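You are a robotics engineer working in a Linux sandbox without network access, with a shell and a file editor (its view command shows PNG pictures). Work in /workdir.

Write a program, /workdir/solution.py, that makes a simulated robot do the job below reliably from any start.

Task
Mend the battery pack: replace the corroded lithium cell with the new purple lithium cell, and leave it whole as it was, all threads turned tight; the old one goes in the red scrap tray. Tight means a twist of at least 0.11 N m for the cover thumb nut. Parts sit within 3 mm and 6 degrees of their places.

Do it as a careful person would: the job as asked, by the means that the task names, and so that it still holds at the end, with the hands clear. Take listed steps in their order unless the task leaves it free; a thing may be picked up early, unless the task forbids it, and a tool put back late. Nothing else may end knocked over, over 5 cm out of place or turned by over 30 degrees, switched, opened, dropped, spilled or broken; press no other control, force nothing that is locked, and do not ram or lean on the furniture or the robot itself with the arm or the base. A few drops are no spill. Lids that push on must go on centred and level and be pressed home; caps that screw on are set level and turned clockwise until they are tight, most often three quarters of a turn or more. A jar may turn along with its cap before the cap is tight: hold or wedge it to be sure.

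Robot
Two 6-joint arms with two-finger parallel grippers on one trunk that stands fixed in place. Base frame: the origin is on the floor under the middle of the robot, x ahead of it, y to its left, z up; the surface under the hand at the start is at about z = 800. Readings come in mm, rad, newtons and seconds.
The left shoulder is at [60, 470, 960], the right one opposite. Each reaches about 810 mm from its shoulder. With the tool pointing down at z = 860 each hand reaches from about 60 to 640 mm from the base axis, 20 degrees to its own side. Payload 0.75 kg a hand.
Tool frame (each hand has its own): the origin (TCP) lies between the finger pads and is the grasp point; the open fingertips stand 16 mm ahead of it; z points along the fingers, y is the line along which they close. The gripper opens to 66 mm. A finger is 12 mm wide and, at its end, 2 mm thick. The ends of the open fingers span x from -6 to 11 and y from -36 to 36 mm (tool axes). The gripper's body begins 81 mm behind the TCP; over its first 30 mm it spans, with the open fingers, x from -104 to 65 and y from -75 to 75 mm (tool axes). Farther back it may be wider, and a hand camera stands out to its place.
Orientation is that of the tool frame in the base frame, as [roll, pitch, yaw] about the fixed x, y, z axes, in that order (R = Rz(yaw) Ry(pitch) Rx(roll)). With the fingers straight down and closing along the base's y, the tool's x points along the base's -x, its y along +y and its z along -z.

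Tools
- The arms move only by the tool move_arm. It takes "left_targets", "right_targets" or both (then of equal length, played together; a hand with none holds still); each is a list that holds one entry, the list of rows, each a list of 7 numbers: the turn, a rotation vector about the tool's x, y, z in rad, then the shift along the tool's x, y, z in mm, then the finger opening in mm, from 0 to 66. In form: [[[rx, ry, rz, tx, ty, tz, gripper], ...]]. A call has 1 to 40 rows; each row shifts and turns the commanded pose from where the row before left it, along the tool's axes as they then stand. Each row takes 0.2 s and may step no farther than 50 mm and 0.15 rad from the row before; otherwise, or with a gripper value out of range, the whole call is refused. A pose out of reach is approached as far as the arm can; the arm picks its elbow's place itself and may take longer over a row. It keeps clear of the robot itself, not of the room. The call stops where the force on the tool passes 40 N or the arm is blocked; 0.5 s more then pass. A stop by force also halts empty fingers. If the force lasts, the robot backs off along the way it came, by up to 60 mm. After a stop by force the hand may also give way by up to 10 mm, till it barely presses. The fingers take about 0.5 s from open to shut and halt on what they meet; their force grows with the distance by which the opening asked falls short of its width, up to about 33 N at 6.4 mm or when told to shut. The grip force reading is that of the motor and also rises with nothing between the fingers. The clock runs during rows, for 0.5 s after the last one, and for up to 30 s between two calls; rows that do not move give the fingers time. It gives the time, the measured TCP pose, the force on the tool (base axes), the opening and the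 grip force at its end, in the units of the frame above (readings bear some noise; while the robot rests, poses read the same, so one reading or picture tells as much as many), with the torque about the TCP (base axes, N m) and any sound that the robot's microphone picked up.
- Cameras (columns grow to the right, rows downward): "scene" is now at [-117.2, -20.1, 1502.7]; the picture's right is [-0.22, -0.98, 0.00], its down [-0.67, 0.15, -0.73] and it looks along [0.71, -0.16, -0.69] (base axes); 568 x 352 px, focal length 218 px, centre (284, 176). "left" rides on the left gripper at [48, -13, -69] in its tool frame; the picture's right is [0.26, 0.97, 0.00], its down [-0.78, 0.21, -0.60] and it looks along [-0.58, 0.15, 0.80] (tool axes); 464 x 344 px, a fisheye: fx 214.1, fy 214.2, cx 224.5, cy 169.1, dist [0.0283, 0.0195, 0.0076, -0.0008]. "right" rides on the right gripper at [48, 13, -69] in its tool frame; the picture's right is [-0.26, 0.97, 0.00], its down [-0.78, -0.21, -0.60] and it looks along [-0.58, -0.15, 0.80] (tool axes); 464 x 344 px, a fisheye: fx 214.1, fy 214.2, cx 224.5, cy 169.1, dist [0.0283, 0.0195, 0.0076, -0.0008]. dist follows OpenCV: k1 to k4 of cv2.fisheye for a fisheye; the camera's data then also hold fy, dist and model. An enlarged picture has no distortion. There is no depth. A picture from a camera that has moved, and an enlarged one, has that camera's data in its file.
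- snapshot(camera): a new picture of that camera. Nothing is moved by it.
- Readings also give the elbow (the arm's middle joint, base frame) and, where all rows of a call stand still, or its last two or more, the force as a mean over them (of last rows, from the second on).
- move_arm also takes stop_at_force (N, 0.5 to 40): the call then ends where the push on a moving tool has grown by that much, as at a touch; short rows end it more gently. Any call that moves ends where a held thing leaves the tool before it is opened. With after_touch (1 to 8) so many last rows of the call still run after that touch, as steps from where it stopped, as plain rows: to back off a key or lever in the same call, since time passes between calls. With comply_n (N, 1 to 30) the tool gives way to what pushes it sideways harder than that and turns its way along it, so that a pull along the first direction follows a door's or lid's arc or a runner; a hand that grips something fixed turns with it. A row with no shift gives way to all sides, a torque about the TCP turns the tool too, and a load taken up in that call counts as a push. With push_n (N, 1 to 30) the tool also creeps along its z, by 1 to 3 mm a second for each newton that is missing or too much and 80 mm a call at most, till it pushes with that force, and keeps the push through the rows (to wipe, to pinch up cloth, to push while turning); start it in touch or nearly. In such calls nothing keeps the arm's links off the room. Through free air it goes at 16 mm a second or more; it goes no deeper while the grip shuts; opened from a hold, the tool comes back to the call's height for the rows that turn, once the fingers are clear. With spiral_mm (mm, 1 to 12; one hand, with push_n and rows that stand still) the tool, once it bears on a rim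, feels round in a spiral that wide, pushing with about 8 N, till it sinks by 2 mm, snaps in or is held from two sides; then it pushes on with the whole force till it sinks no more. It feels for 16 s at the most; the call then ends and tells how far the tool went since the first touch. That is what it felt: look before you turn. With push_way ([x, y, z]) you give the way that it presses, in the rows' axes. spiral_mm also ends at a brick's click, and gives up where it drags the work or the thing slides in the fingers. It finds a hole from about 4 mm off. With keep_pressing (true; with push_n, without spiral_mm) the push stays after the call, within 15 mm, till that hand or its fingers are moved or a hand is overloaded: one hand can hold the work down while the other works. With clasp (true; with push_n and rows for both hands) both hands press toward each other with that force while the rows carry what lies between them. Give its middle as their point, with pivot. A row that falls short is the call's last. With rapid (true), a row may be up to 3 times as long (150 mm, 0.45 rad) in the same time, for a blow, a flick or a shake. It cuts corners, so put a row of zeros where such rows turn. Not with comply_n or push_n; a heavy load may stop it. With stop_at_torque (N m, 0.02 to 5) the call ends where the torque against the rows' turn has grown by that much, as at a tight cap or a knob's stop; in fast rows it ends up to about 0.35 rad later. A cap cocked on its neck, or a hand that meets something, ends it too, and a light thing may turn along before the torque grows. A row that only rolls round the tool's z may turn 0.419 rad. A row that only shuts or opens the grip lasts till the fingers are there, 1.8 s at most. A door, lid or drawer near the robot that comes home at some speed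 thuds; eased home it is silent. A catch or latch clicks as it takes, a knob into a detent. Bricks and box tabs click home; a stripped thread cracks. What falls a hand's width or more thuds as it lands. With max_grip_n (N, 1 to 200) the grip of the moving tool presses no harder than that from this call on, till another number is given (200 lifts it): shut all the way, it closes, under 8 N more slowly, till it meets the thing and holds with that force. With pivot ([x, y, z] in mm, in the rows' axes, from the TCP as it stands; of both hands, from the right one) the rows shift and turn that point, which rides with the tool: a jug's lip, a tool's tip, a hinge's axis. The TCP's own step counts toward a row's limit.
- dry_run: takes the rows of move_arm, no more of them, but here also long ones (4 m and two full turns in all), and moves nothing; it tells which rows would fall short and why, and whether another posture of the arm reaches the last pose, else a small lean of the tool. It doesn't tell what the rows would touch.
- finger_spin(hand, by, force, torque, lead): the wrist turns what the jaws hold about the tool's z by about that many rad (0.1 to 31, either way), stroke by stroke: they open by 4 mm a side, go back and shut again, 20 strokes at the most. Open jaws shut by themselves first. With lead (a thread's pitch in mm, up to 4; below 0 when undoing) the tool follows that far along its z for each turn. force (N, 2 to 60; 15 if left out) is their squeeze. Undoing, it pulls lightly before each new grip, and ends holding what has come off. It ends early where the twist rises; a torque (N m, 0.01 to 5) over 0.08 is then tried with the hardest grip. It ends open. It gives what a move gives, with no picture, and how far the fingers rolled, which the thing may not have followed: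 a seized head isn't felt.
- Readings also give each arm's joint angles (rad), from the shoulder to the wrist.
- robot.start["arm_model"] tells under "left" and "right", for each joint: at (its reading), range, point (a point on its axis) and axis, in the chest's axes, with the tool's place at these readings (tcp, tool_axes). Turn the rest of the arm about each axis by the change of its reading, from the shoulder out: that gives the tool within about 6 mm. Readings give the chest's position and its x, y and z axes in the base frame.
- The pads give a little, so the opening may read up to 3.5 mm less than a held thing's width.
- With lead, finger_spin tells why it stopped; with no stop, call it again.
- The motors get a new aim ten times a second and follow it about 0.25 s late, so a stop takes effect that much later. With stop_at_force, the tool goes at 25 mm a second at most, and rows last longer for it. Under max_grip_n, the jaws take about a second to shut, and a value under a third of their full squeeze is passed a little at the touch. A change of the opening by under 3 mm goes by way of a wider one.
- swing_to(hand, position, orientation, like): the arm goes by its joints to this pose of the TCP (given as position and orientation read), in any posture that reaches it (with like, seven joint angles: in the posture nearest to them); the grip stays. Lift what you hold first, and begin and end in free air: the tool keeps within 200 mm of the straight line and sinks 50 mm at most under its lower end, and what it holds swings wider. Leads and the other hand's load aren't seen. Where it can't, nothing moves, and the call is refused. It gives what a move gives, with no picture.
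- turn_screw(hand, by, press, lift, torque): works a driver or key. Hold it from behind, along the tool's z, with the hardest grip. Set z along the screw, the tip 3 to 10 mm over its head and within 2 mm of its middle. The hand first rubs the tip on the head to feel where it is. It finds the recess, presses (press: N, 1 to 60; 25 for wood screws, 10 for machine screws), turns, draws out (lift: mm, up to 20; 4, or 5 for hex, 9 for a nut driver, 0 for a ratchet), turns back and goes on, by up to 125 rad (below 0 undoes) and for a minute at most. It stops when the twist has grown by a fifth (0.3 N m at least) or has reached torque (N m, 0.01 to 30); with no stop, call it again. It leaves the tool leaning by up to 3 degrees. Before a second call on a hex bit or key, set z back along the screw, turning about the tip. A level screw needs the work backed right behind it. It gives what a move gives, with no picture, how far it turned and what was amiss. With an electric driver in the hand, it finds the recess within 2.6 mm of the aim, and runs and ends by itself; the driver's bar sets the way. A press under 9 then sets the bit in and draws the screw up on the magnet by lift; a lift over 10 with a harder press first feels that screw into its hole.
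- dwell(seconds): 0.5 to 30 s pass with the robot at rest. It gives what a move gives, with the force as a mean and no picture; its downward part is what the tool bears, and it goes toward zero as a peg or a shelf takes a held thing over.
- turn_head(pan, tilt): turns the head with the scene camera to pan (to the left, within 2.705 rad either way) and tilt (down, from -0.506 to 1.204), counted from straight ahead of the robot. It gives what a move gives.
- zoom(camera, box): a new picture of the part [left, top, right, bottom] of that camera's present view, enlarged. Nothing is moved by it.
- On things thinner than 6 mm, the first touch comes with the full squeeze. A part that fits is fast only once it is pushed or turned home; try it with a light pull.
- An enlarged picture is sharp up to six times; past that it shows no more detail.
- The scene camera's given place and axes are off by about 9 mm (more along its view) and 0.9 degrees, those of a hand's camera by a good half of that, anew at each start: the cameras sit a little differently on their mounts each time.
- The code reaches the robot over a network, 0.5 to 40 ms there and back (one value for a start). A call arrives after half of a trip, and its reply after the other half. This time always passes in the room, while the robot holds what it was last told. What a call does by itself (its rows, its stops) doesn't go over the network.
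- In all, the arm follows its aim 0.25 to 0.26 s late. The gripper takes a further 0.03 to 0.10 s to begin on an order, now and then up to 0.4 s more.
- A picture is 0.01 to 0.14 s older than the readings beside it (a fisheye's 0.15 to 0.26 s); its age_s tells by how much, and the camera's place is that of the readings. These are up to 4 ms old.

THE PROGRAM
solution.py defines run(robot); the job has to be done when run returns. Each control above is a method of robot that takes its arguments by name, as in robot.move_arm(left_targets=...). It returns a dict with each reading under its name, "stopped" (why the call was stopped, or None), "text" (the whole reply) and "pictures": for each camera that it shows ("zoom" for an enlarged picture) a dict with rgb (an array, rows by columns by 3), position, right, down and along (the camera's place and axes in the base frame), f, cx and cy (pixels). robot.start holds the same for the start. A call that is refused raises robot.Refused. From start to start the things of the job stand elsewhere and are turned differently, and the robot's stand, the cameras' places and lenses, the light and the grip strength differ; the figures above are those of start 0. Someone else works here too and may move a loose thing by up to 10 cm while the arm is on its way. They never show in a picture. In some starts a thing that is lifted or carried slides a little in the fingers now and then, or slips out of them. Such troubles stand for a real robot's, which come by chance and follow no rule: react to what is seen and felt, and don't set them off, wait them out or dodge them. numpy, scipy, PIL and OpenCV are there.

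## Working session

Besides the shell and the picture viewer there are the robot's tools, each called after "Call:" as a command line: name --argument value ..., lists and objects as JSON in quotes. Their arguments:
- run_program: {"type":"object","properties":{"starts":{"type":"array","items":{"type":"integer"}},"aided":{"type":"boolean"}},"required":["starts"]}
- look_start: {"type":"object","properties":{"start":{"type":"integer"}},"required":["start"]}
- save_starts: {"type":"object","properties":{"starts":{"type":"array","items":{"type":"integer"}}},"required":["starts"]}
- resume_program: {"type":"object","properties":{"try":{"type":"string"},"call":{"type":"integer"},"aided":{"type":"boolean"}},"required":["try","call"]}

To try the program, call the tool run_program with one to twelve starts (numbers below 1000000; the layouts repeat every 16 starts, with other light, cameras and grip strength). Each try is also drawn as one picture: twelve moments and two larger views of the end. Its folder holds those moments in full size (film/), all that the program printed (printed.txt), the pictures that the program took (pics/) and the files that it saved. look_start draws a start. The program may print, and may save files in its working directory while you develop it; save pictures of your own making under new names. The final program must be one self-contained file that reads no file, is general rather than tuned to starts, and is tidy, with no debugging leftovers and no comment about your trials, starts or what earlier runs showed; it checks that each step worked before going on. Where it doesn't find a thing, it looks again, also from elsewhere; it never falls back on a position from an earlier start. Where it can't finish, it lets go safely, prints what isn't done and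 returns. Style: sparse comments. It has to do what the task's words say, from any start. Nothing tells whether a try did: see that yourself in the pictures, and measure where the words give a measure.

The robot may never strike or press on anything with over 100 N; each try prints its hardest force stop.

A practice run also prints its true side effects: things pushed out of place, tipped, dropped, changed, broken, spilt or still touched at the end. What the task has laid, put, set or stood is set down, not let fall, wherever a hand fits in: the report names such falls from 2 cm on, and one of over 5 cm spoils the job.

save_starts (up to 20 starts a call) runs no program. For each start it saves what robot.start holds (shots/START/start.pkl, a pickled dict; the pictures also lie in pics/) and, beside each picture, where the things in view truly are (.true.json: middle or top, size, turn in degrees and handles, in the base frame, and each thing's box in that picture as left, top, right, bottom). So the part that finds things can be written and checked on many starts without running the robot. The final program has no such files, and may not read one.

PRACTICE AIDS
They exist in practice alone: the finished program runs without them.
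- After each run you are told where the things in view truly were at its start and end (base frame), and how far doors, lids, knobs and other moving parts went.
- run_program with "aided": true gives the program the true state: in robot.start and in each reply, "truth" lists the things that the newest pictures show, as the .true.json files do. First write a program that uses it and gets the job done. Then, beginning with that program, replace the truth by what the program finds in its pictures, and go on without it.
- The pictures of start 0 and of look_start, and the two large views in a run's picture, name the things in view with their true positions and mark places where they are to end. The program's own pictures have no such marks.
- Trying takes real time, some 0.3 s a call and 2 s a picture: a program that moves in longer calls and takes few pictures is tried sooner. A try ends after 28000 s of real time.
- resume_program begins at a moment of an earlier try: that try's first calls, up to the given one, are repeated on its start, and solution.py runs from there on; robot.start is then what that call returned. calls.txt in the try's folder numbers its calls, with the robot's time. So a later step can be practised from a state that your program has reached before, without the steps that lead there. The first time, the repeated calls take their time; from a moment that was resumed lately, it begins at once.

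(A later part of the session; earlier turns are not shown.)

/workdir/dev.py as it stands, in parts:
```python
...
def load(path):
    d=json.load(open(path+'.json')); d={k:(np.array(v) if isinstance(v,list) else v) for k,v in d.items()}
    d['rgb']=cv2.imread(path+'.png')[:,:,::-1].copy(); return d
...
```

View /workdir/pics/a.png

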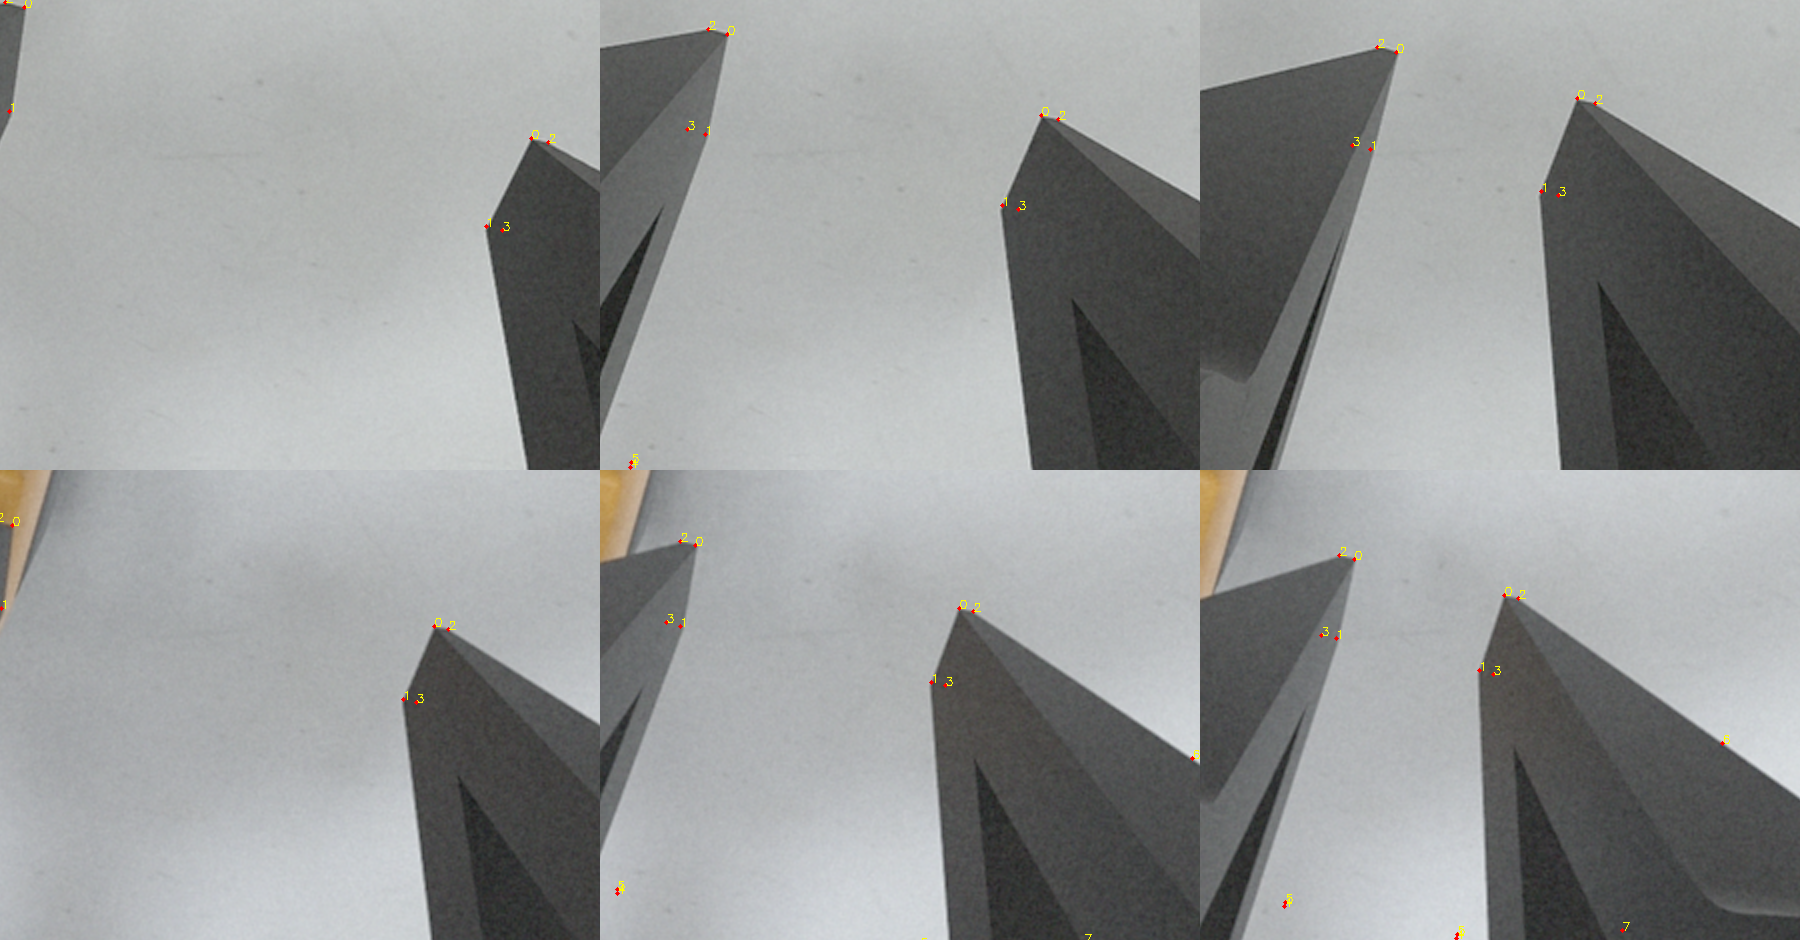

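```bash
cd /workdir && ls && cat base.py && cat src/a_core.py
```

```text
ba0.py
base.py
dev.py
fit0.pkl
fit0.py
fit12.pkl
fit14.pkl
fit4.pkl
geo.py
geo2.py
mm.py
mont.py
pics
runs
shots
solution.py
src
start0
t.py
tab.py
tab2.py
x0.pkl
x1.pkl
import numpy as np, cv2, pickle, time
from scipy.spatial.transform import Rotation as Rot
np.set_printoptions(precision=2, suppress=True, linewidth=200)
def Rm(o): return Rot.from_euler('xyz', o).as_matrix()
def down(yaw):
    return Rot.from_euler('z', yaw).as_matrix() @ np.diag([-1.,1,-1])
def show(r, h, tag=''):
    print(tag, 't',r['t'], r[h+'_position'], r[h+'_orientation'], 'F',r[h+'_ft_force'], 'T',r[h+'_wrist_torque'], 'op',r[h+'_opening'], r[h+'_grip_force'], 'stop', r['stopped'])
class Arm:
    def __init__(s, robot, h):
        s.rb=robot; s.h=h; r=robot.start; s.r=r
        s.p=np.array(r[h+'_position']); s.R=Rm(r[h+'_orientation']); s.g=66.
    def rows(s,p,R=None,g=None,step=25,rstep=0.12,n=None):
        p=np.array(p,float); R=s.R if R is None else R; g=s.g if g is None else g
        rv=Rot.from_matrix(s.R.T@R).as_rotvec(); d=p-s.p
        n=n or max(1,int(np.ceil(max(np.linalg.norm(d)/step,np.linalg.norm(rv)/rstep))))
        out=[]
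        for i in range(n):
            out.append([*map(float,rv/n),*map(float,s.R.T@d/n),float(g)])
            s.R=s.R@Rot.from_rotvec(rv/n).as_matrix()
        s.p=p; s.g=g
        return out
    def send(s,rows,**k):
        s.r=s.rb.move_arm(**{s.h+'_targets':[rows]},**k); return s.r
    def go(s,p,R=None,g=None,step=25,n=None,tag='',**k):
        r=s.send(s.rows(p,R,g,step,n=n),**k); return r
    def show(s,tag='',r=None):
        r=r or s.r; h=s.h
        e=Rot.from_matrix(Rm(r[h+'_orientation'])@s.R.T).as_rotvec()
        print(tag,'t',r['t'],'cmd',s.p,'err',np.array(r[h+'_position'])-s.p,np.degrees(e),'q',r[h+'_joint angles'],'F',r[h+'_ft_force'],'T',r[h+'_wrist_torque'],'op',r[h+'_opening'],r[h+'_grip_force'],r['stopped'])
def truth(r,names=('nut','cover','lithium','case')):
    for t in r.get('truth') or []:
        if any(n in t['name'] for n in names): print('   ',t['name'],t.get('centre'),t.get('size'),t.get('yaw'),t.get('tilt'),t.get('foot_top_z'))
JI=[0,1,3,4,5,6]
class Kin:
    def __init__(s,start,h):
        m=start['arm_model'][h]; s.at=np.array(m['at'])[JI]; s.lim=np.array(m['range'])[JI]
        c=np.array(start['chest position']); s.pt=np.array(m['point'])[JI]+c; s.ax=np.array(m['axis'])[JI]
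        s.ax/=np.linalg.norm(s.ax,axis=1)[:,None]
        s.p0=np.array(m['tcp'])+c; s.R0=Rot.from_matrix(np.array(m['tool_axes']).T).as_matrix()
    def fk(s,q):
        R=np.eye(3); t=np.zeros(3); A=[];P=[]
        for i in range(6):
            A.append(R@s.ax[i]); P.append(R@s.pt[i]+t)
            Ri=Rot.from_rotvec(s.ax[i]*(q[i]-s.at[i])).as_matrix()
            t=t+R@(s.pt[i]-Ri@s.pt[i]); R=R@Ri
        p=R@s.p0+t; A=np.array(A)
        return p,R@s.R0,np.vstack([np.cross(A,p-np.array(P)).T,A.T])
def meas(a):
    return np.array(a.r[a.h+'_position']),Rm(a.r[a.h+'_orientation']),np.array(a.r[a.h+'_joint angles'])[JI]
def jerr(a,p,R):
    pm,Rq,q=meas(a); J=a.k.fk(q)[2]
    return np.linalg.solve(J,np.r_[p-pm,Rot.from_matrix(R@Rq.T).as_rotvec()]),J
def notes(r):
    return [l for l in r['text'].split('\n') if not l.startswith(('left_','right_','t:','chest','head')) and 'joints allow' not in l]
def settle(a,p,R,tol=0.35,n=10,verbose=False):
    p=np.array(p,float)
    if not hasattr(a,'U'):
        a.U=np.array([1.5,5,8,3,6,3])*1e-3; a.L=np.array([-1.5,-18,-8,-3,-6,-3])*1e-3
    for it in range(n):
        e,J=jerr(a,p,R); pm=meas(a)[0]
        tolj=np.array([0.6,0.8,0.8,1.5,1.5,4])*1e-3
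        if verbose: print('      settle',it,pm-p,e*1000,a.U*1000,a.L*1000)
        if np.linalg.norm(pm-p)<tol*1.5 and np.abs(e).max()<0.006: break
        off=np.where(e>tolj,a.U,np.where(e<-tolj,a.L,(a.U+a.L)/2))
        d=J@off
        a.send(a.rows(p+d[:3],Rot.from_rotvec(d[3:]).as_matrix()@R))
        e2,_=jerr(a,p,R); mv=e-e2
        for j in range(6):
            if e[j]>tolj[j]: a.U[j]=off[j]+e2[j] if mv[j]>5e-4 else off[j]+max(e2[j],2e-3)
            elif e[j]<-tolj[j]: a.L[j]=off[j]+e2[j] if mv[j]<-5e-4 else off[j]+min(e2[j],-2e-3)
    e,J=jerr(a,p,R); d=J@((a.U+a.L)/2)
    a.send(a.rows(p+d[:3],Rot.from_rotvec(d[3:]).as_matrix()@R))
    print('   settled',it,meas(a)[0]-p,jerr(a,p,R)[0]*1000,notes(a.r))
def roll(a,ang,g,dz=0,**k):
    n=int(np.ceil(abs(ang)/0.41)); rows=[[0,0,ang/n,0,0,dz/n,g]]*n
    a.p=a.p+a.R@[0,0,dz]; a.R=a.R@Rot.from_rotvec([0,0,ang]).as_matrix(); a.g=g
    return a.send(rows,**k)
def grip(a,g,**k):
    a.g=g; return a.send([[0,0,0,0,0,0,g]],**k)
def brief(a,tag=''):
    r=a.r;h=a.h
    print(tag,r['t'],r[h+'_position'],'q7',r[h+'_joint angles'][6],'F',r[h+'_ft_force'],'Tz',r[h+'_wrist_torque'][2],'op',r[h+'_opening'],r[h+'_grip_force'],notes(r))
def proj(p,X):
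    X=np.atleast_2d(X); R=np.array([p['right'],p['down'],p['along']]); c=(X-p['position'])@R.T
    if p.get('model')=='fisheye':
        r=np.hypot(c[:,0],c[:,1]); th=np.arctan2(r,c[:,2]); k=p['dist']; td=th*(1+k[0]*th**2+k[1]*th**4+k[2]*th**6+k[3]*th**8)
        return np.c_[p['cx']+p['f']*td*c[:,0]/r, p['cy']+p['fy']*td*c[:,1]/r]
    return np.c_[p['cx']+p['f']*c[:,0]/c[:,2], p['cy']+p['f']*c[:,1]/c[:,2]]
"""Replace the corroded cell of the battery pack."""
import cv2
import numpy as np
from scipy.ndimage import map_coordinates
from scipy.optimize import least_squares
from scipy.spatial.transform import Rotation

UP = np.array([0.0, 0.0, 1.0])
JOINTS = [0, 1, 3, 4, 5, 6]


# ---------------------------------------------------------------- geometry

def rot(vector):
    return cv2.Rodrigues(np.asarray(vector, float))[0]


def rotvec(matrix):
    return Rotation.from_matrix(matrix).as_rotvec()


def yawed(angle):
    return rot([0, 0, angle])


def unit(v):
    return v / (np.linalg.norm(v, axis=-1, keepdims=True) + 1e-12)


def wrap(angle, period=2 * np.pi):
    return (angle + period / 2) % period - period / 2


def at(xy, z):
    return np.array([xy[0], xy[1], z], float)


def gap(a, b):
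    return float(np.hypot(a[0] - b[0], a[1] - b[1]))


def heading(angle):
    return np.array([np.cos(angle), np.sin(angle), 0.0])


def fingers_down(yaw):
    """Tool axes with the fingers straight down; the camera trails behind heading(yaw)."""
    return yawed(yaw) @ np.diag([-1.0, 1.0, -1.0])


class Pose:
    def __init__(self, p=(0, 0, 0), R=None):
        self.p = np.array(p, float)
        self.R = np.eye(3) if R is None else np.array(R, float)

    def __call__(self, points):
        return np.asarray(points, float) @ self.R.T + self.p

    def __mul__(self, other):
        return Pose(self(other.p), self.R @ other.R)

    def inv(self):
        return Pose(-self.p @ self.R, self.R.T)

    def moved(self, shift=(0, 0, 0), turn=(0, 0, 0)):
        return Pose(self.p + shift, rot(turn) @ self.R)

    @property
    def yaw(self):
        return float(np.arctan2(self.R[1, 0], self.R[0, 0]))

    @property
    def tilt(self):
        return float(np.arccos(np.clip(self.R[2, 2], -1, 1)))


class Chain:
    """Kinematics of one arm."""

    def __init__(self, start, hand):
        model = start['arm_model'][hand]
        chest = Pose(start['chest position'], np.array(start['chest axes']).T)
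        self.zero = np.array(model['at'])[JOINTS]
        self.range = np.array(model['range'])[JOINTS]
        self.points = chest(np.array(model['point'])[JOINTS])
        self.axes = unit(np.array(model['axis'])[JOINTS] @ chest.R.T)
        self.tool = chest * Pose(model['tcp'], rot(rotvec(np.array(model['tool_axes']).T)))
        self.shoulder = self.points[1]

    def forward(self, q):
        link, axes, points = Pose(), [], []
        for point, axis, angle in zip(self.points, self.axes, q - self.zero):
            axes.append(link.R @ axis)
            points.append(link(point))
            turn = rot(axis * angle)
            link = link * Pose(point - turn @ point, turn)
        tool, axes = link * self.tool, np.array(axes)
        return tool, np.vstack([np.cross(axes, tool.p - np.array(points)).T, axes.T])

    def inverse(self, pose, q):
        """Joint angles for the pose, followed up from q; None where there are none."""
        for _ in range(60):
            tool, jac = self.forward(q)
            error = np.r_[(pose.p - tool.p) / 300, rotvec(pose.R @ tool.R.T)]
            if np.abs(error).max() < 1e-5:
                return q
            jac[:3] /= 300
            step = np.linalg.solve(jac.T @ jac + 1e-5 * np.eye(6), jac.T @ error)
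            q = q + step * min(1.0, 0.3 / np.abs(step).max())
            q[2] = max(q[2], 0.22)
        return None
```

```bash
cd /workdir && cat src/b_vision.py && cat geo.py && cat geo2.py && cat solution.py | tail -70
```

```text
# ---------------------------------------------------------------- pictures

class View:
    """A picture with its lens; 'eye' is the camera's pose in the base frame."""

    def __init__(self, picture):
        self.rgb = np.asarray(picture['rgb'], np.float32)
        self.focal = np.array([picture['f'], picture.get('fy', picture['f'])], float)
        self.centre = np.array([picture['cx'], picture['cy']], float) - 0.5
        self.dist = picture['dist'] if picture.get('model') == 'fisheye' else None
        axes = np.array([picture[k] for k in ('right', 'down', 'along')], float).T
        self.given = Pose(picture['position'], rot(rotvec(axes)))
        self.eye = self.given
        self.hidden = None
        self.layers = {}

    def lens(self, local):
        x, y, z = np.moveaxis(local, -1, 0)
        if self.dist is None:
            scale = 1 / np.maximum(z, 1.0)
        else:
            radius = np.hypot(x, y) + 1e-9
            angle = np.arctan2(radius, z)
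            scale = angle * np.polyval([*self.dist[::-1], 1], angle ** 2) / radius
        return self.centre + self.focal * np.stack([x * scale, y * scale], -1)

    def pixels(self, points):
        return self.lens((points - self.eye.p) @ self.eye.R)

    def rays(self, pixels):
        xy = (np.asarray(pixels, float) - self.centre) / self.focal
        if self.dist is None:
            depth = np.ones(xy.shape[:-1])
        else:
            radius = np.linalg.norm(xy, axis=-1) + 1e-9
            angle = radius.copy()
            for _ in range(8):
                angle = radius / np.polyval([*self.dist[::-1], 1], angle ** 2)
            depth = radius / np.tan(angle)
        return unit(np.concatenate([xy, depth[..., None]], -1)) @ self.eye.R.T

    def on_plane(self, pixels, z):
        rays = self.rays(pixels)
        return self.eye.p + rays * ((z - self.eye.p[2]) / np.minimum(rays[..., 2:], -1e-3))

    def inside(self, pixels, margin=1):
        size = np.array(self.rgb.shape[1::-1])
        return ((pixels >= margin) & (pixels <= size - 1 - margin)).all(-1)

    def shows(self, pixels):
        seen = self.inside(pixels)
        return seen if self.hidden is None else seen & (sample(self.hidden, pixels, 0) == 0)

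    def layer(self, name):
        if name not in self.layers:
            smooth = cv2.GaussianBlur(self.rgb, (0, 0), 0.7)
            self.layers[name] = LAYERS[name](*np.moveaxis(smooth, -1, 0)).astype(np.float32)
        return self.layers[name]


LAYERS = {
    'orange': lambda r, g, b: r - b,
    'dark': lambda r, g, b: -r,
    'hole': lambda r, g, b: b - (r + g) / 2,
}


def sample(image, pixels, order=1):
    return map_coordinates(image, [pixels[..., 1], pixels[..., 0]], order=order, mode='nearest')


def outline(view, eye, corners, spacing=6.0):
    """Points on the outline of a convex body seen from 'eye' (in the body's frame).

    Gives the corner numbers and the weight that each point is mixed from, and its outward normal."""
    local = (corners - eye.p) @ eye.R
    towards = unit(unit(local).mean(0))
    side = unit(np.cross([0, 1, 0.01], towards))
    flat = local @ np.array([side, np.cross(towards, side)]).T / np.maximum(local @ towards, 1e-3)[:, None]
    first = cv2.convexHull((flat * 1000).astype(np.float32), returnPoints=False).ravel()
    second = np.roll(first, -1)
    seen = view.lens(local)
    ends = np.cumsum(np.minimum(np.linalg.norm(seen[second] - seen[first], axis=1), 1500))
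    marks = np.arange(0.5, max(12, ends[-1] // spacing)) * ends[-1] / max(12, ends[-1] // spacing)
    edge = np.searchsorted(ends, marks)
    starts = np.r_[0, ends[:-1]]
    weight = ((marks - starts[edge]) / (ends - starts + 1e-9)[edge])[:, None]
    i, j = first[edge], second[edge]
    mixed = local[i] + (local[j] - local[i]) * weight
    pixels = view.lens(mixed)
    along = unit(view.lens(mixed + unit(local[j] - local[i]) * 0.1) - pixels)
    return i, j, weight, pixels, np.stack([along[:, 1], -along[:, 0]], -1)


def find_edges(view, layer, pixels, normals, reach, contrast):
    """Along each normal, the place where the layer falls most steeply."""
    steps = np.arange(-reach - 2, reach + 2.01, 0.5)
    values = sample(view.layer(layer), pixels[:, None] + steps[None, :, None] * normals[:, None])
    fall = values[:, :-8] - values[:, 8:]
    best = fall.argmax(1)
    rows = np.arange(len(best))[:, None]
    window = best[:, None] + np.arange(8)
    slope = np.maximum(values[rows, window] - values[rows, window + 1], 0) ** 2
    shift = (slope * (steps[window] + 0.25)).sum(1) / (slope.sum(1) + 1e-9)
    found = pixels + shift[:, None] * normals
    return found, (fall.max(1) > contrast) & view.shows(found)
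import pickle,sys
exec(open('src/a_core.py').read()+open('src/b_vision.py').read())
np.set_printoptions(precision=2, suppress=True, linewidth=200)
G0=dict(L=122,W=46,rad=2.5,zb=42,zt=89,bL=122,bW=46,brad=2,bz=0,hole=2.3,sp=47,hz=100,fx=6,fx2=6,fz=16,fy=0,ft=2,a=.2,b=.2,c=.2,d=.5,px=0)
SG=dict(L=.02,W=1,rad=2,zb=1,zt=.02,bL=1,bW=1,brad=1,bz=.5,hole=1,sp=.5,hz=1,fx=1,fx2=1,fz=.02,fy=1,ft=1,a=.3,b=.3,c=.3,d=.3,px=.3)
def rbox(L,W,z0,z1,r,top=True):
    out=[]
    for sx,sy in ((1,1),(-1,1),(-1,-1),(1,-1)):
        c=np.array([sx*(L/2-r),sy*(W/2-r),0])
        for a in np.linspace(0,np.pi/2,4):
            d=np.array([sx*np.cos(a),sy*np.sin(a),0])
            out.append(c+d*r+[0,0,z0])
            for e in (np.linspace(0,np.pi/2,5)[:-1] if top else [0]): out.append(c+d*r*np.cos(e)+[0,0,z1-r*top+r*np.sin(e)])
        if top: out.append(c+[0,0,z1])
    return np.array(out)
def ring(x,y,z,r,n=32):
    a=np.arange(n)*2*np.pi/n; return np.c_[x+r*np.cos(a),y+r*np.sin(a),np.full(n,z)]
def finger(g,s,op,Ln=30):
    y=op/2+g['fy']; z=g['fz']
    v=[[g['fx'],y,z],[-g['fx2'],y,z],[g['fx'],y+g['ft'],z],[-g['fx2'],y+g['ft'],z],[g['fx']+g['a']*Ln,y,z-Ln],[-g['fx2']-g['b']*Ln,y,z-Ln],[g['fx']+g['c']*Ln,y+g['ft']+g['d']*Ln,z-Ln],[-g['fx2']-g['c']*Ln,y+g['ft']+g['d']*Ln,z-Ln]]
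    return np.array(v)*[1,s,1]
def parts(g,op):
    return dict(cover=(rbox(g['L'],g['W'],g['zb'],g['zt'],g['rad']),'orange',30),base=(rbox(g['bL'],g['bW'],g['bz'],g['zb'],g['brad'],False),'dark',15),
      h1=(ring(g['sp'],0,g['hz'],g['hole']),'hole',20),h2=(ring(-g['sp'],0,g['hz'],g['hole']),'hole',20),f1=(finger(g,1,op),'dark',30),f2=(finger(g,-1,op),'dark',30))
class DS:
        D=pickle.load(open(path,'rb')); h=s.h=D['h']; s.ch=Chain(D['start'],h)
        T={t['name']:t for t in D['start']['truth']}['battery case']
        s.case=Pose(at(T['centre'],800),yawed(np.radians(T['yaw']))); s.V=[]
        for d in D['data']:
            if d['tag']=='corner': continue
            v=View(d['z']); r=d['r']
            v.tool=Pose(r[h+'_position'],Rotation.from_euler('xyz',r[h+'_orientation']).as_matrix()); v.q=np.array(r[h+'_joint angles'])[JOINTS]; v.op=r[h+'_opening']
            v.mount=v.tool.inv()*v.given; v.fk=s.ch.forward(v.q)[0]; v.tag=d['tag']; s.V.append(v)
        s.mount=Pose(np.mean([v.mount.p for v in s.V],0),Rotation.from_matrix([v.mount.R for v in s.V]).mean().as_matrix())
        s.x=np.zeros(18)
    def poses(s,v,x,e=np.zeros(6)):
        tool=(s.ch.forward(v.q+x[:6])[0]*v.fk.inv()*v.given*s.mount.inv()).moved(e[3:],e[:3])
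        m=s.mount.moved(x[9:12],x[6:9])
        case=s.case.moved(x[12:15],[0,0,x[15]])
        return case.inv()*tool*m, m
    def match(s,v,g,reach,names):
        eye,m=s.poses(v,s.x); P=parts(g,v.op); out={}
        hid=np.zeros(v.rgb.shape[:2],np.uint8)
        for sg in (1,-1):
            px=v.lens(m.inv()(finger(g,sg,v.op,55))); cv2.fillConvexPoly(hid,cv2.convexHull(px.astype(np.int32)),1)
        hid=cv2.dilate(hid,np.ones((9,9),np.uint8))
        for k in names:
            C,layer,con=P[k]; isf=k[0]=='f'; v.hidden=None if isf else hid
            if k=='cover':
                v.hidden=hid.copy()
                for sg in (1,-1): cv2.fillConvexPoly(v.hidden,cv2.convexHull(v.lens(eye.inv()(np.vstack([ring(47*sg,0,z,10) for z in (89,100)]))).astype(np.int32)),1)
            if k=='base':
                v.hidden=hid.copy(); cv2.fillConvexPoly(v.hidden,cv2.convexHull(v.lens(eye.inv()(P['cover'][0])).astype(np.int32)),1); v.hidden=cv2.dilate(v.hidden,np.ones((7,7),np.uint8))
            i,j,w,px,n=outline(v,m if isf else eye,C,3 if k[0]=='h' else 6)
            f,ok=find_edges(v,layer,px,n,min(reach,4) if k[0]=='h' else reach,con); X=C[i]+(C[j]-C[i])*w
            if isf: ok&=X[:,2]>-8
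            if k=='base': ok&=X[:,2]<38
            ok&=v.shows(px)
            out[k]=(i[ok],j[ok],w[ok],f[ok],n[ok])
        v.M=out
    def res(s,v,x,g,e=np.zeros(6),P=None,split=False):
        eye,m=s.poses(v,x,e); P=P or parts(g,v.op); r={}
        for k,(i,j,w,f,n) in v.M.items():
            C=P[k][0]; X=C[i]+(C[j]-C[i])*w
            r[k]=((v.lens((m if k[0]=='f' else eye).inv()(X))+g['px']-f)*n).sum(1)
        return r if split else np.concatenate(list(r.values()))
SX=np.r_[[.02,.02,.02,.06,.06,.08],[.01]*3,[5]*3,[3,3,3],.01,1,1]
def draw(ds,g,idx,out):
    ims=[]
    for k in idx:
        v=ds.V[k]; im=v.rgb.astype(np.uint8).copy(); eye,m=ds.poses(v,ds.x)
        for n,(C,_,_) in parts(g,v.op).items():
            for p in outline(v,m if n[0]=='f' else eye,C)[3]: cv2.circle(im,tuple(np.round(p).astype(int)),0,(0,255,255),-1)
        for n,M in v.M.items():
            for p in M[3]: cv2.circle(im,tuple(np.round(p).astype(int)),0,(255,0,255),-1)
        ims.append(im)
    return np.hstack(ims)
if __name__=='__main__':
    g=dict(G0); S=[DS(f'runs/007_start{s}/cal.pkl') for s in (0,12,10,9)]
    for ds in S:
        for reach in (40,25,12,6):
            for v in ds.V: ds.match(v,g,reach,['cover','f1','f2'])
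            PP={id(v):parts(g,v.op) for v in ds.V}
            o=least_squares(lambda x:np.r_[np.concatenate([ds.res(v,x,g,P=PP[id(v)]) for v in ds.V]),x/SX*3],ds.x,x_scale=SX,loss='cauchy',f_scale=reach/4,max_nfev=12); ds.x=o.x
        print(np.median(np.abs(o.fun)),np.degrees(ds.x[:9]),ds.x[9:16])
    pickle.dump([d.x for d in S],open('x0.pkl','wb'))
    cv2.imwrite('pics/a.png',np.vstack([draw(ds,g,[0,2,8,14],0) for ds in S[:2]])[:,:,::-1])
from geo import *
g=dict(G0); S=[DS(f'runs/007_start{s}/cal.pkl') for s in (0,12,10,9)]
for ds,x in zip(S,pickle.load(open('x0.pkl','rb'))): ds.x=x
keys=list(g); SE=np.r_[[.001]*3,[.15]*3]
for ds in S:
    for v in ds.V: v.e=np.zeros(6)
_p=DS.poses
for it,reach in enumerate((6,5,4,3,2,2,2,2)):
    nv=sum(len(d.V) for d in S); N=len(keys)+18*len(S)+6*nv; H=np.zeros((N,N)); b=np.zeros(N); vi=0; stats={}
    cache={}
    def PP(k,op):
        if (k,op) not in cache:
            gg=dict(g)
            if k: gg[k]+=SG[k]*1e-3
            cache[k,op]=(gg,parts(gg,op))
        return cache[k,op]
    for si,ds in enumerate(S):
        for v in ds.V:
            ds.poses=lambda v,x,e=None,ds=ds:_p(ds,v,x,v.e if e is None else e)
            ds.match(v,g,reach,['cover','f1','f2','base','h1','h2']); P=PP(None,v.op)[1]
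            r=ds.res(v,ds.x,g,v.e,P)
            for k,rr in ds.res(v,ds.x,g,v.e,P,True).items(): stats.setdefault(k,[]).extend(rr)
            J=[(ds.res(v,ds.x,PP(k,v.op)[0],v.e,PP(k,v.op)[1])-r)/1e-3 for k in keys]
            J+=[(ds.res(v,ds.x+np.eye(18)[k]*SX*1e-3,g,v.e,P)-r)/1e-3 for k in range(18)]
            J+=[(ds.res(v,ds.x,g,v.e+np.eye(6)[k]*SE*1e-2,P)-r)/1e-2 for k in range(6)]
            J=np.array(J).T; w=1/(1+(r/(reach/5))**2)/0.8**2
            idx=np.r_[np.arange(len(keys)),len(keys)+18*si+np.arange(18),len(keys)+18*len(S)+6*vi+np.arange(6)]
            H[np.ix_(idx,idx)]+=J.T@(J*w[:,None]); b[idx]+=J.T@(w*r); vi+=1
    cur=np.r_[[(g[k]-G0[k])/SG[k] for k in keys],np.concatenate([d.x/SX for d in S]),np.concatenate([v.e/SE for d in S for v in d.V])]
    d=-np.linalg.solve(H+np.eye(N),b+cur)
    for i,k in enumerate(keys): g[k]+=d[i]*SG[k]
    vi=0
    for si,ds in enumerate(S):
        ds.x=ds.x+d[len(keys)+18*si:][:18]*SX
        for v in ds.V: v.e=v.e+d[len(keys)+18*len(S)+6*vi:][:6]*SE; vi+=1
    if it in(0,7): print({k:(len(x),round(np.median(np.abs(x)),2)) for k,x in stats.items()})
print({k:round(float(x),2) for k,x in g.items()})
for ds in S:
    print(ds.h,np.degrees(ds.x[:9]),ds.x[9:16]); E=np.array([v.e for v in ds.V]); print('   per-view sd',np.degrees(E[:,:3]).std(0),E[:,3:].std(0))
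    print('   nominal mount',ds.mount.p, np.degrees(rotvec(ds.mount.R)), 'spread',np.std([v.mount.p for v in ds.V],0))
for v in S[2].V: print(v.tag,v.q,np.degrees(v.e[:3]),v.e[3:])
pickle.dump((g,[d.x for d in S]),open('x1.pkl','wb'))
    pm,Rq,q=meas(a); J=a.k.fk(q)[2]
    return np.linalg.solve(J,np.r_[p-pm,Rot.from_matrix(R@Rq.T).as_rotvec()]),J
def notes(r):
    return [l for l in r['text'].split('\n') if not l.startswith(('left_','right_','t:','chest','head')) and 'joints allow' not in l]
def settle(a,p,R,tol=0.35,n=10,verbose=False):
    p=np.array(p,float)
    if not hasattr(a,'U'):
        a.U=np.array([1.5,5,8,3,6,3])*1e-3; a.L=np.array([-1.5,-18,-8,-3,-6,-3])*1e-3
    for it in range(n):
        e,J=jerr(a,p,R); pm=meas(a)[0]
        tolj=np.array([0.6,0.8,0.8,1.5,1.5,4])*1e-3
        if verbose: print('      settle',it,pm-p,e*1000,a.U*1000,a.L*1000)
        if np.linalg.norm(pm-p)<tol*1.5 and np.abs(e).max()<0.006: break
        off=np.where(e>tolj,a.U,np.where(e<-tolj,a.L,(a.U+a.L)/2))
        d=J@off
        a.send(a.rows(p+d[:3],Rot.from_rotvec(d[3:]).as_matrix()@R))
        e2,_=jerr(a,p,R); mv=e-e2
        for j in range(6):
            if e[j]>tolj[j]: a.U[j]=off[j]+e2[j] if mv[j]>5e-4 else off[j]+max(e2[j],2e-3)
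            elif e[j]<-tolj[j]: a.L[j]=off[j]+e2[j] if mv[j]<-5e-4 else off[j]+min(e2[j],-2e-3)
    e,J=jerr(a,p,R); d=J@((a.U+a.L)/2)
    a.send(a.rows(p+d[:3],Rot.from_rotvec(d[3:]).as_matrix()@R))
    print('   settled',it,meas(a)[0]-p,jerr(a,p,R)[0]*1000,notes(a.r))
def roll(a,ang,g,dz=0,**k):
    n=int(np.ceil(abs(ang)/0.41)); rows=[[0,0,ang/n,0,0,dz/n,g]]*n
    a.p=a.p+a.R@[0,0,dz]; a.R=a.R@Rot.from_rotvec([0,0,ang]).as_matrix(); a.g=g
    return a.send(rows,**k)
def grip(a,g,**k):
    a.g=g; return a.send([[0,0,0,0,0,0,g]],**k)
def brief(a,tag=''):
    r=a.r;h=a.h
    print(tag,r['t'],r[h+'_position'],'q7',r[h+'_joint angles'][6],'F',r[h+'_ft_force'],'Tz',r[h+'_wrist_torque'][2],'op',r[h+'_opening'],r[h+'_grip_force'],notes(r))
def proj(p,X):
    X=np.atleast_2d(X); R=np.array([p['right'],p['down'],p['along']]); c=(X-p['position'])@R.T
    if p.get('model')=='fisheye':
        r=np.hypot(c[:,0],c[:,1]); th=np.arctan2(r,c[:,2]); k=p['dist']; td=th*(1+k[0]*th**2+k[1]*th**4+k[2]*th**6+k[3]*th**8)
        return np.c_[p['cx']+p['f']*td*c[:,0]/r, p['cy']+p['fy']*td*c[:,1]/r]
    return np.c_[p['cx']+p['f']*c[:,0]/c[:,2], p['cy']+p['f']*c[:,1]/c[:,2]]
def run(robot):
    T={t['name']:t for t in robot.start['truth']}
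    c=np.array(T['battery case']['centre']); yaw=np.radians(T['battery case']['yaw'])
    h='left' if c[1]>0 else 'right'; o='right' if h=='left' else 'left'; sg=1 if h=='left' else -1
    a=Arm(robot,h); a.k=Kin(robot.start,h)
    b=Arm(robot,o); b.go([250,-sg*380,1050])
    data=[]
    Rc=Rot.from_euler('z',yaw).as_matrix()
    X=np.array([[x,y,z] for x in(-61,61) for y in (-23,23) for z in (800,889)])@Rc.T+[c[0],c[1],0]
    f0=robot.start['pictures'][h]; R0=Rm(robot.start[h+'_orientation']); p0=np.array(robot.start[h+'_position'])
    def shot(tag,X=X,m=18):
        a.send([[0,0,0,0,0,0,a.g]]); r=a.r
        R=Rm(r[h+'_orientation']); p=np.array(r[h+'_position'])
        uv=proj(f0,(X-p)@R@R0.T+p0); lo=uv.min(0)-m; hi=uv.max(0)+m
        box=[int(max(0,lo[0])),int(max(0,lo[1])),int(min(464,hi[0])),int(min(344,hi[1]))]
        z=robot.zoom(camera=h,box=box)['pictures']['zoom']
        data.append(dict(tag=tag,r={k:v for k,v in r.items() if k not in('pictures','truth')},z=z,box=box,cmd=(a.p.copy(),a.R.copy())))
    sh=np.array([60,470*sg,0]); 
    for k,(d,z,g) in enumerate(((0,975,50),(35,945,30))):
        P=np.array([c[0],c[1],z]); u=P-sh; u[2]=0; P=P-u/np.linalg.norm(u)*d
        a.go(P,down(0),g)
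        q7=a.r[h+'_joint angles'][6]
        roll(a,(q7+2.7) if h=='left' else (2.7-q7),g)
        shot('roll')
        for i in range(6):
            roll(a,-0.9,g); shot('roll')
        a.go(P,down(0.5*sg))
    for rv in ([.25,0,0],[-.25,0,0],[0,.25,0],[0,-.25,0]):
        a.go(P+[0,0,10],Rot.from_rotvec(rv).as_matrix()@down(0),66); shot('tilt')
    a.go(P+[-40,0,0],down(0))
    shot('corner',X[[0,1]],10); shot('corner',X[[6,7]],10)
    pickle.dump(dict(h=h,data=data,start={k:v for k,v in robot.start.items()}),open('cal.pkl','wb'))
```

View /workdir/start0/pics/000_scene.png

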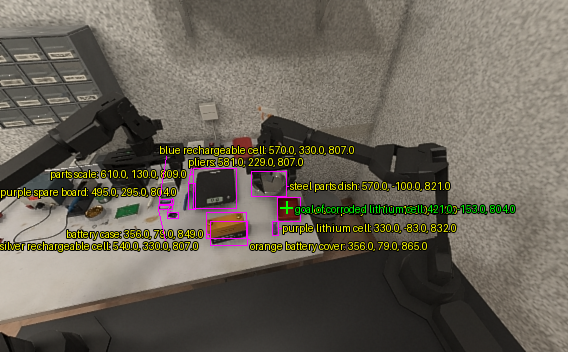

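```bash
cd /workdir && ls runs shots/0 shots/0/pics pics; python3 -c "
import json
d=json.load(open('shots/0/pics/000_scene.true.json')) if __import__('os').path.exists('shots/0/pics/000_scene.true.json') else None
print(json.dumps(d)[:4000])"; cat mm.py; cat dev.py | head -40; nproc; free -g
```

```text
pics:
a.png
m0.png
m1.png
o_000_right.png
o_001_zoom.png
o_003_left.png
o_004_zoom.png
o_012_left.png
o_013_zoom.png

runs:
002_start0
003_start0
004_start0
005_start0
006_start0
006_start12
006_start14
006_start4
007_start0
007_start10
007_start12
007_start9

shots/0:
pics
start.pkl

shots/0/pics:
000_left.json
000_left.png
000_left.true.json
000_right.json
000_right.png
000_right.true.json
000_scene.json
000_scene.png
000_scene.true.json
{"time_s": 0.0, "things": [{"name": "battery case", "centre": [356.0, 79.0, 849.0], "size": [122.0, 46.0, 98.0], "yaw": -86.0, "tilt": 0, "foot_top_z": [800.0, 898.0], "box": [210, 221, 247, 245]}, {"name": "purple lithium cell", "centre": [330.0, -83.0, 832.0], "size": [18.0, 18.0, 65.0], "yaw": 130.0, "tilt": 0, "foot_top_z": [800.0, 865.0], "box": [272, 221, 278, 235]}, {"name": "orange battery cover", "centre": [356.0, 79.0, 865.0], "size": [122.0, 46.0, 47.0], "yaw": -86.0, "tilt": 0, "foot_top_z": [842.0, 889.0], "box": [206, 212, 246, 238]}, {"name": "cover thumb nut", "centre": [353.0, 125.0, 894.0], "size": [18.0, 18.0, 11.0], "yaw": -86.0, "tilt": 0, "foot_top_z": [889.0, 900.0]}, {"name": "cover thumb nut", "centre": [360.0, 32.0, 894.0], "size": [18.0, 18.0, 11.0], "yaw": -86.0, "tilt": 0, "foot_top_z": [889.0, 900.0]}, {"name": "red scrap tray", "top": [421.0, -153.0, 804.0], "size": [94.0, 79.0], "yaw": -9.0}, {"name": "red scrap tray", "centre": [421.0, -153.0, 812.0], "size": [100.0, 85.0, 25.0], "yaw": -9.0, "tilt": 0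, "foot_top_z": [800.0, 825.0], "box": [277, 197, 300, 221]}, {"name": "steel parts dish", "centre": [570.0, -100.0, 821.0], "size": [150.0, 146.0, 42.0], "yaw": -90.0, "tilt": 0, "foot_top_z": [800.0, 842.0], "box": [251, 171, 286, 196]}, {"name": "parts scale tare button", "centre": [524.0, 75.0, 819.0], "handles": [[524.0, 75.0, 821.0]], "moves": "slides", "axis": [0.0, 0.0, -1.0], "now": -0.0, "shut_open": [0.0, 2.0]}, {"name": "purple spare board", "centre": [495.0, 295.0, 804.0], "size": [36.0, 22.0, 9.0], "yaw": -113.0, "tilt": 0, "foot_top_z": [800.0, 809.0], "box": [167, 212, 178, 218]}, {"name": "parts scale", "centre": [610.0, 130.0, 809.0], "size": [170.0, 220.0, 18.0], "yaw": -90.0, "tilt": 0, "foot_top_z": [800.0, 818.0], "box": [193, 168, 236, 208]}, {"name": "pliers", "centre": [581.0, 229.0, 807.0], "size": [147.0, 34.0, 13.0], "yaw": 2.0, "tilt": 1, "foot_top_z": [799.0, 814.0], "handles": [[546.0, 234.0, 806.0]], "box": [188, 183, 195, 209]}, {"name": "silver rechargeable cell", "centre": [540.0, 330.0, 807.0], "size": [14.0, 14.0, 50.0], "yaw": 169.0, "tilt": 90, "foot_top_z": [800.0, 813.0], "box": [158, 205, 172, 209]}, {"name": "blue rechargeable cell", "centre": [570.0, 330.0, 807.0], "size": [14.0, 14.0, 50.0], "yaw": 174.0, "tilt": 90, "foot_top_z": [800.0, 813.0], "box": [159, 199, 173, 204]}]}
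import sys,cv2,numpy as np
# usage: mm.py out ncols height files...
out,n,H=sys.argv[1],int(sys.argv[2]),int(sys.argv[3]); fs=sys.argv[4:]
ims=[]
for f in fs:
    im=cv2.imread(f); s=H/im.shape[0]; im=cv2.resize(im,None,fx=s,fy=s,interpolation=cv2.INTER_AREA if s<1 else cv2.INTER_CUBIC)[:H]
    cv2.putText(im,f.split('/')[-1][:-4],(3,14),0,0.5,(0,255,255),1); ims.append(im)
rows=[np.hstack(ims[i:i+n]) for i in range(0,len(ims),n)]
W=max(r.shape[1] for r in rows)
cv2.imwrite(out,np.vstack([np.pad(r,((0,0),(0,W-r.shape[1]),(0,0))) for r in rows]))
import numpy as np, cv2, json, pickle
from scipy.spatial.transform import Rotation as Rot
np.set_printoptions(precision=2, suppress=True, linewidth=200)
def load(path):
    d=json.load(open(path+'.json')); d={k:(np.array(v) if isinstance(v,list) else v) for k,v in d.items()}
    d['rgb']=cv2.imread(path+'.png')[:,:,::-1].copy(); return d
def proj(p,X):
    X=np.atleast_2d(X); R=np.array([p['right'],p['down'],p['along']]); c=(X-p['position'])@R.T
    if p.get('model')=='fisheye':
        r=np.hypot(c[:,0],c[:,1]); th=np.arctan2(r,c[:,2]); k=p['dist']; td=th*(1+k[0]*th**2+k[1]*th**4+k[2]*th**6+k[3]*th**8)
        return np.c_[p['cx']+p['f']*td*c[:,0]/r, p['cy']+p['fy']*td*c[:,1]/r]
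    return np.c_[p['cx']+p['f']*c[:,0]/c[:,2], p['cy']+p['f']*c[:,1]/c[:,2]]
def boxpts(c,yaw,L,W,z):
    R=Rot.from_euler('z',yaw,degrees=True).as_matrix()
    cs=np.array([[L,W,0],[-L,W,0],[-L,-W,0],[L,-W,0],[L,W,0]])/2
    P=np.vstack([np.linspace(cs[i],cs[i+1],20) for i in range(4)])
    return P@R.T+[c[0],c[1],z]
def circ(c,r,z,n=40):
    a=np.linspace(0,2*np.pi,n); return np.c_[c[0]+r*np.cos(a),c[1]+r*np.sin(a),np.full(n,z)]
def draw(im,uv,col=(0,255,0),s=1):
    cv2.polylines(im,[np.round(uv*16*s).astype(np.int32)],False,col,1,cv2.LINE_AA,4)
2
               total        used        free      shared  buff/cache   available
Mem:               3           0           3           0           0           3
Swap:              0           0           0
```

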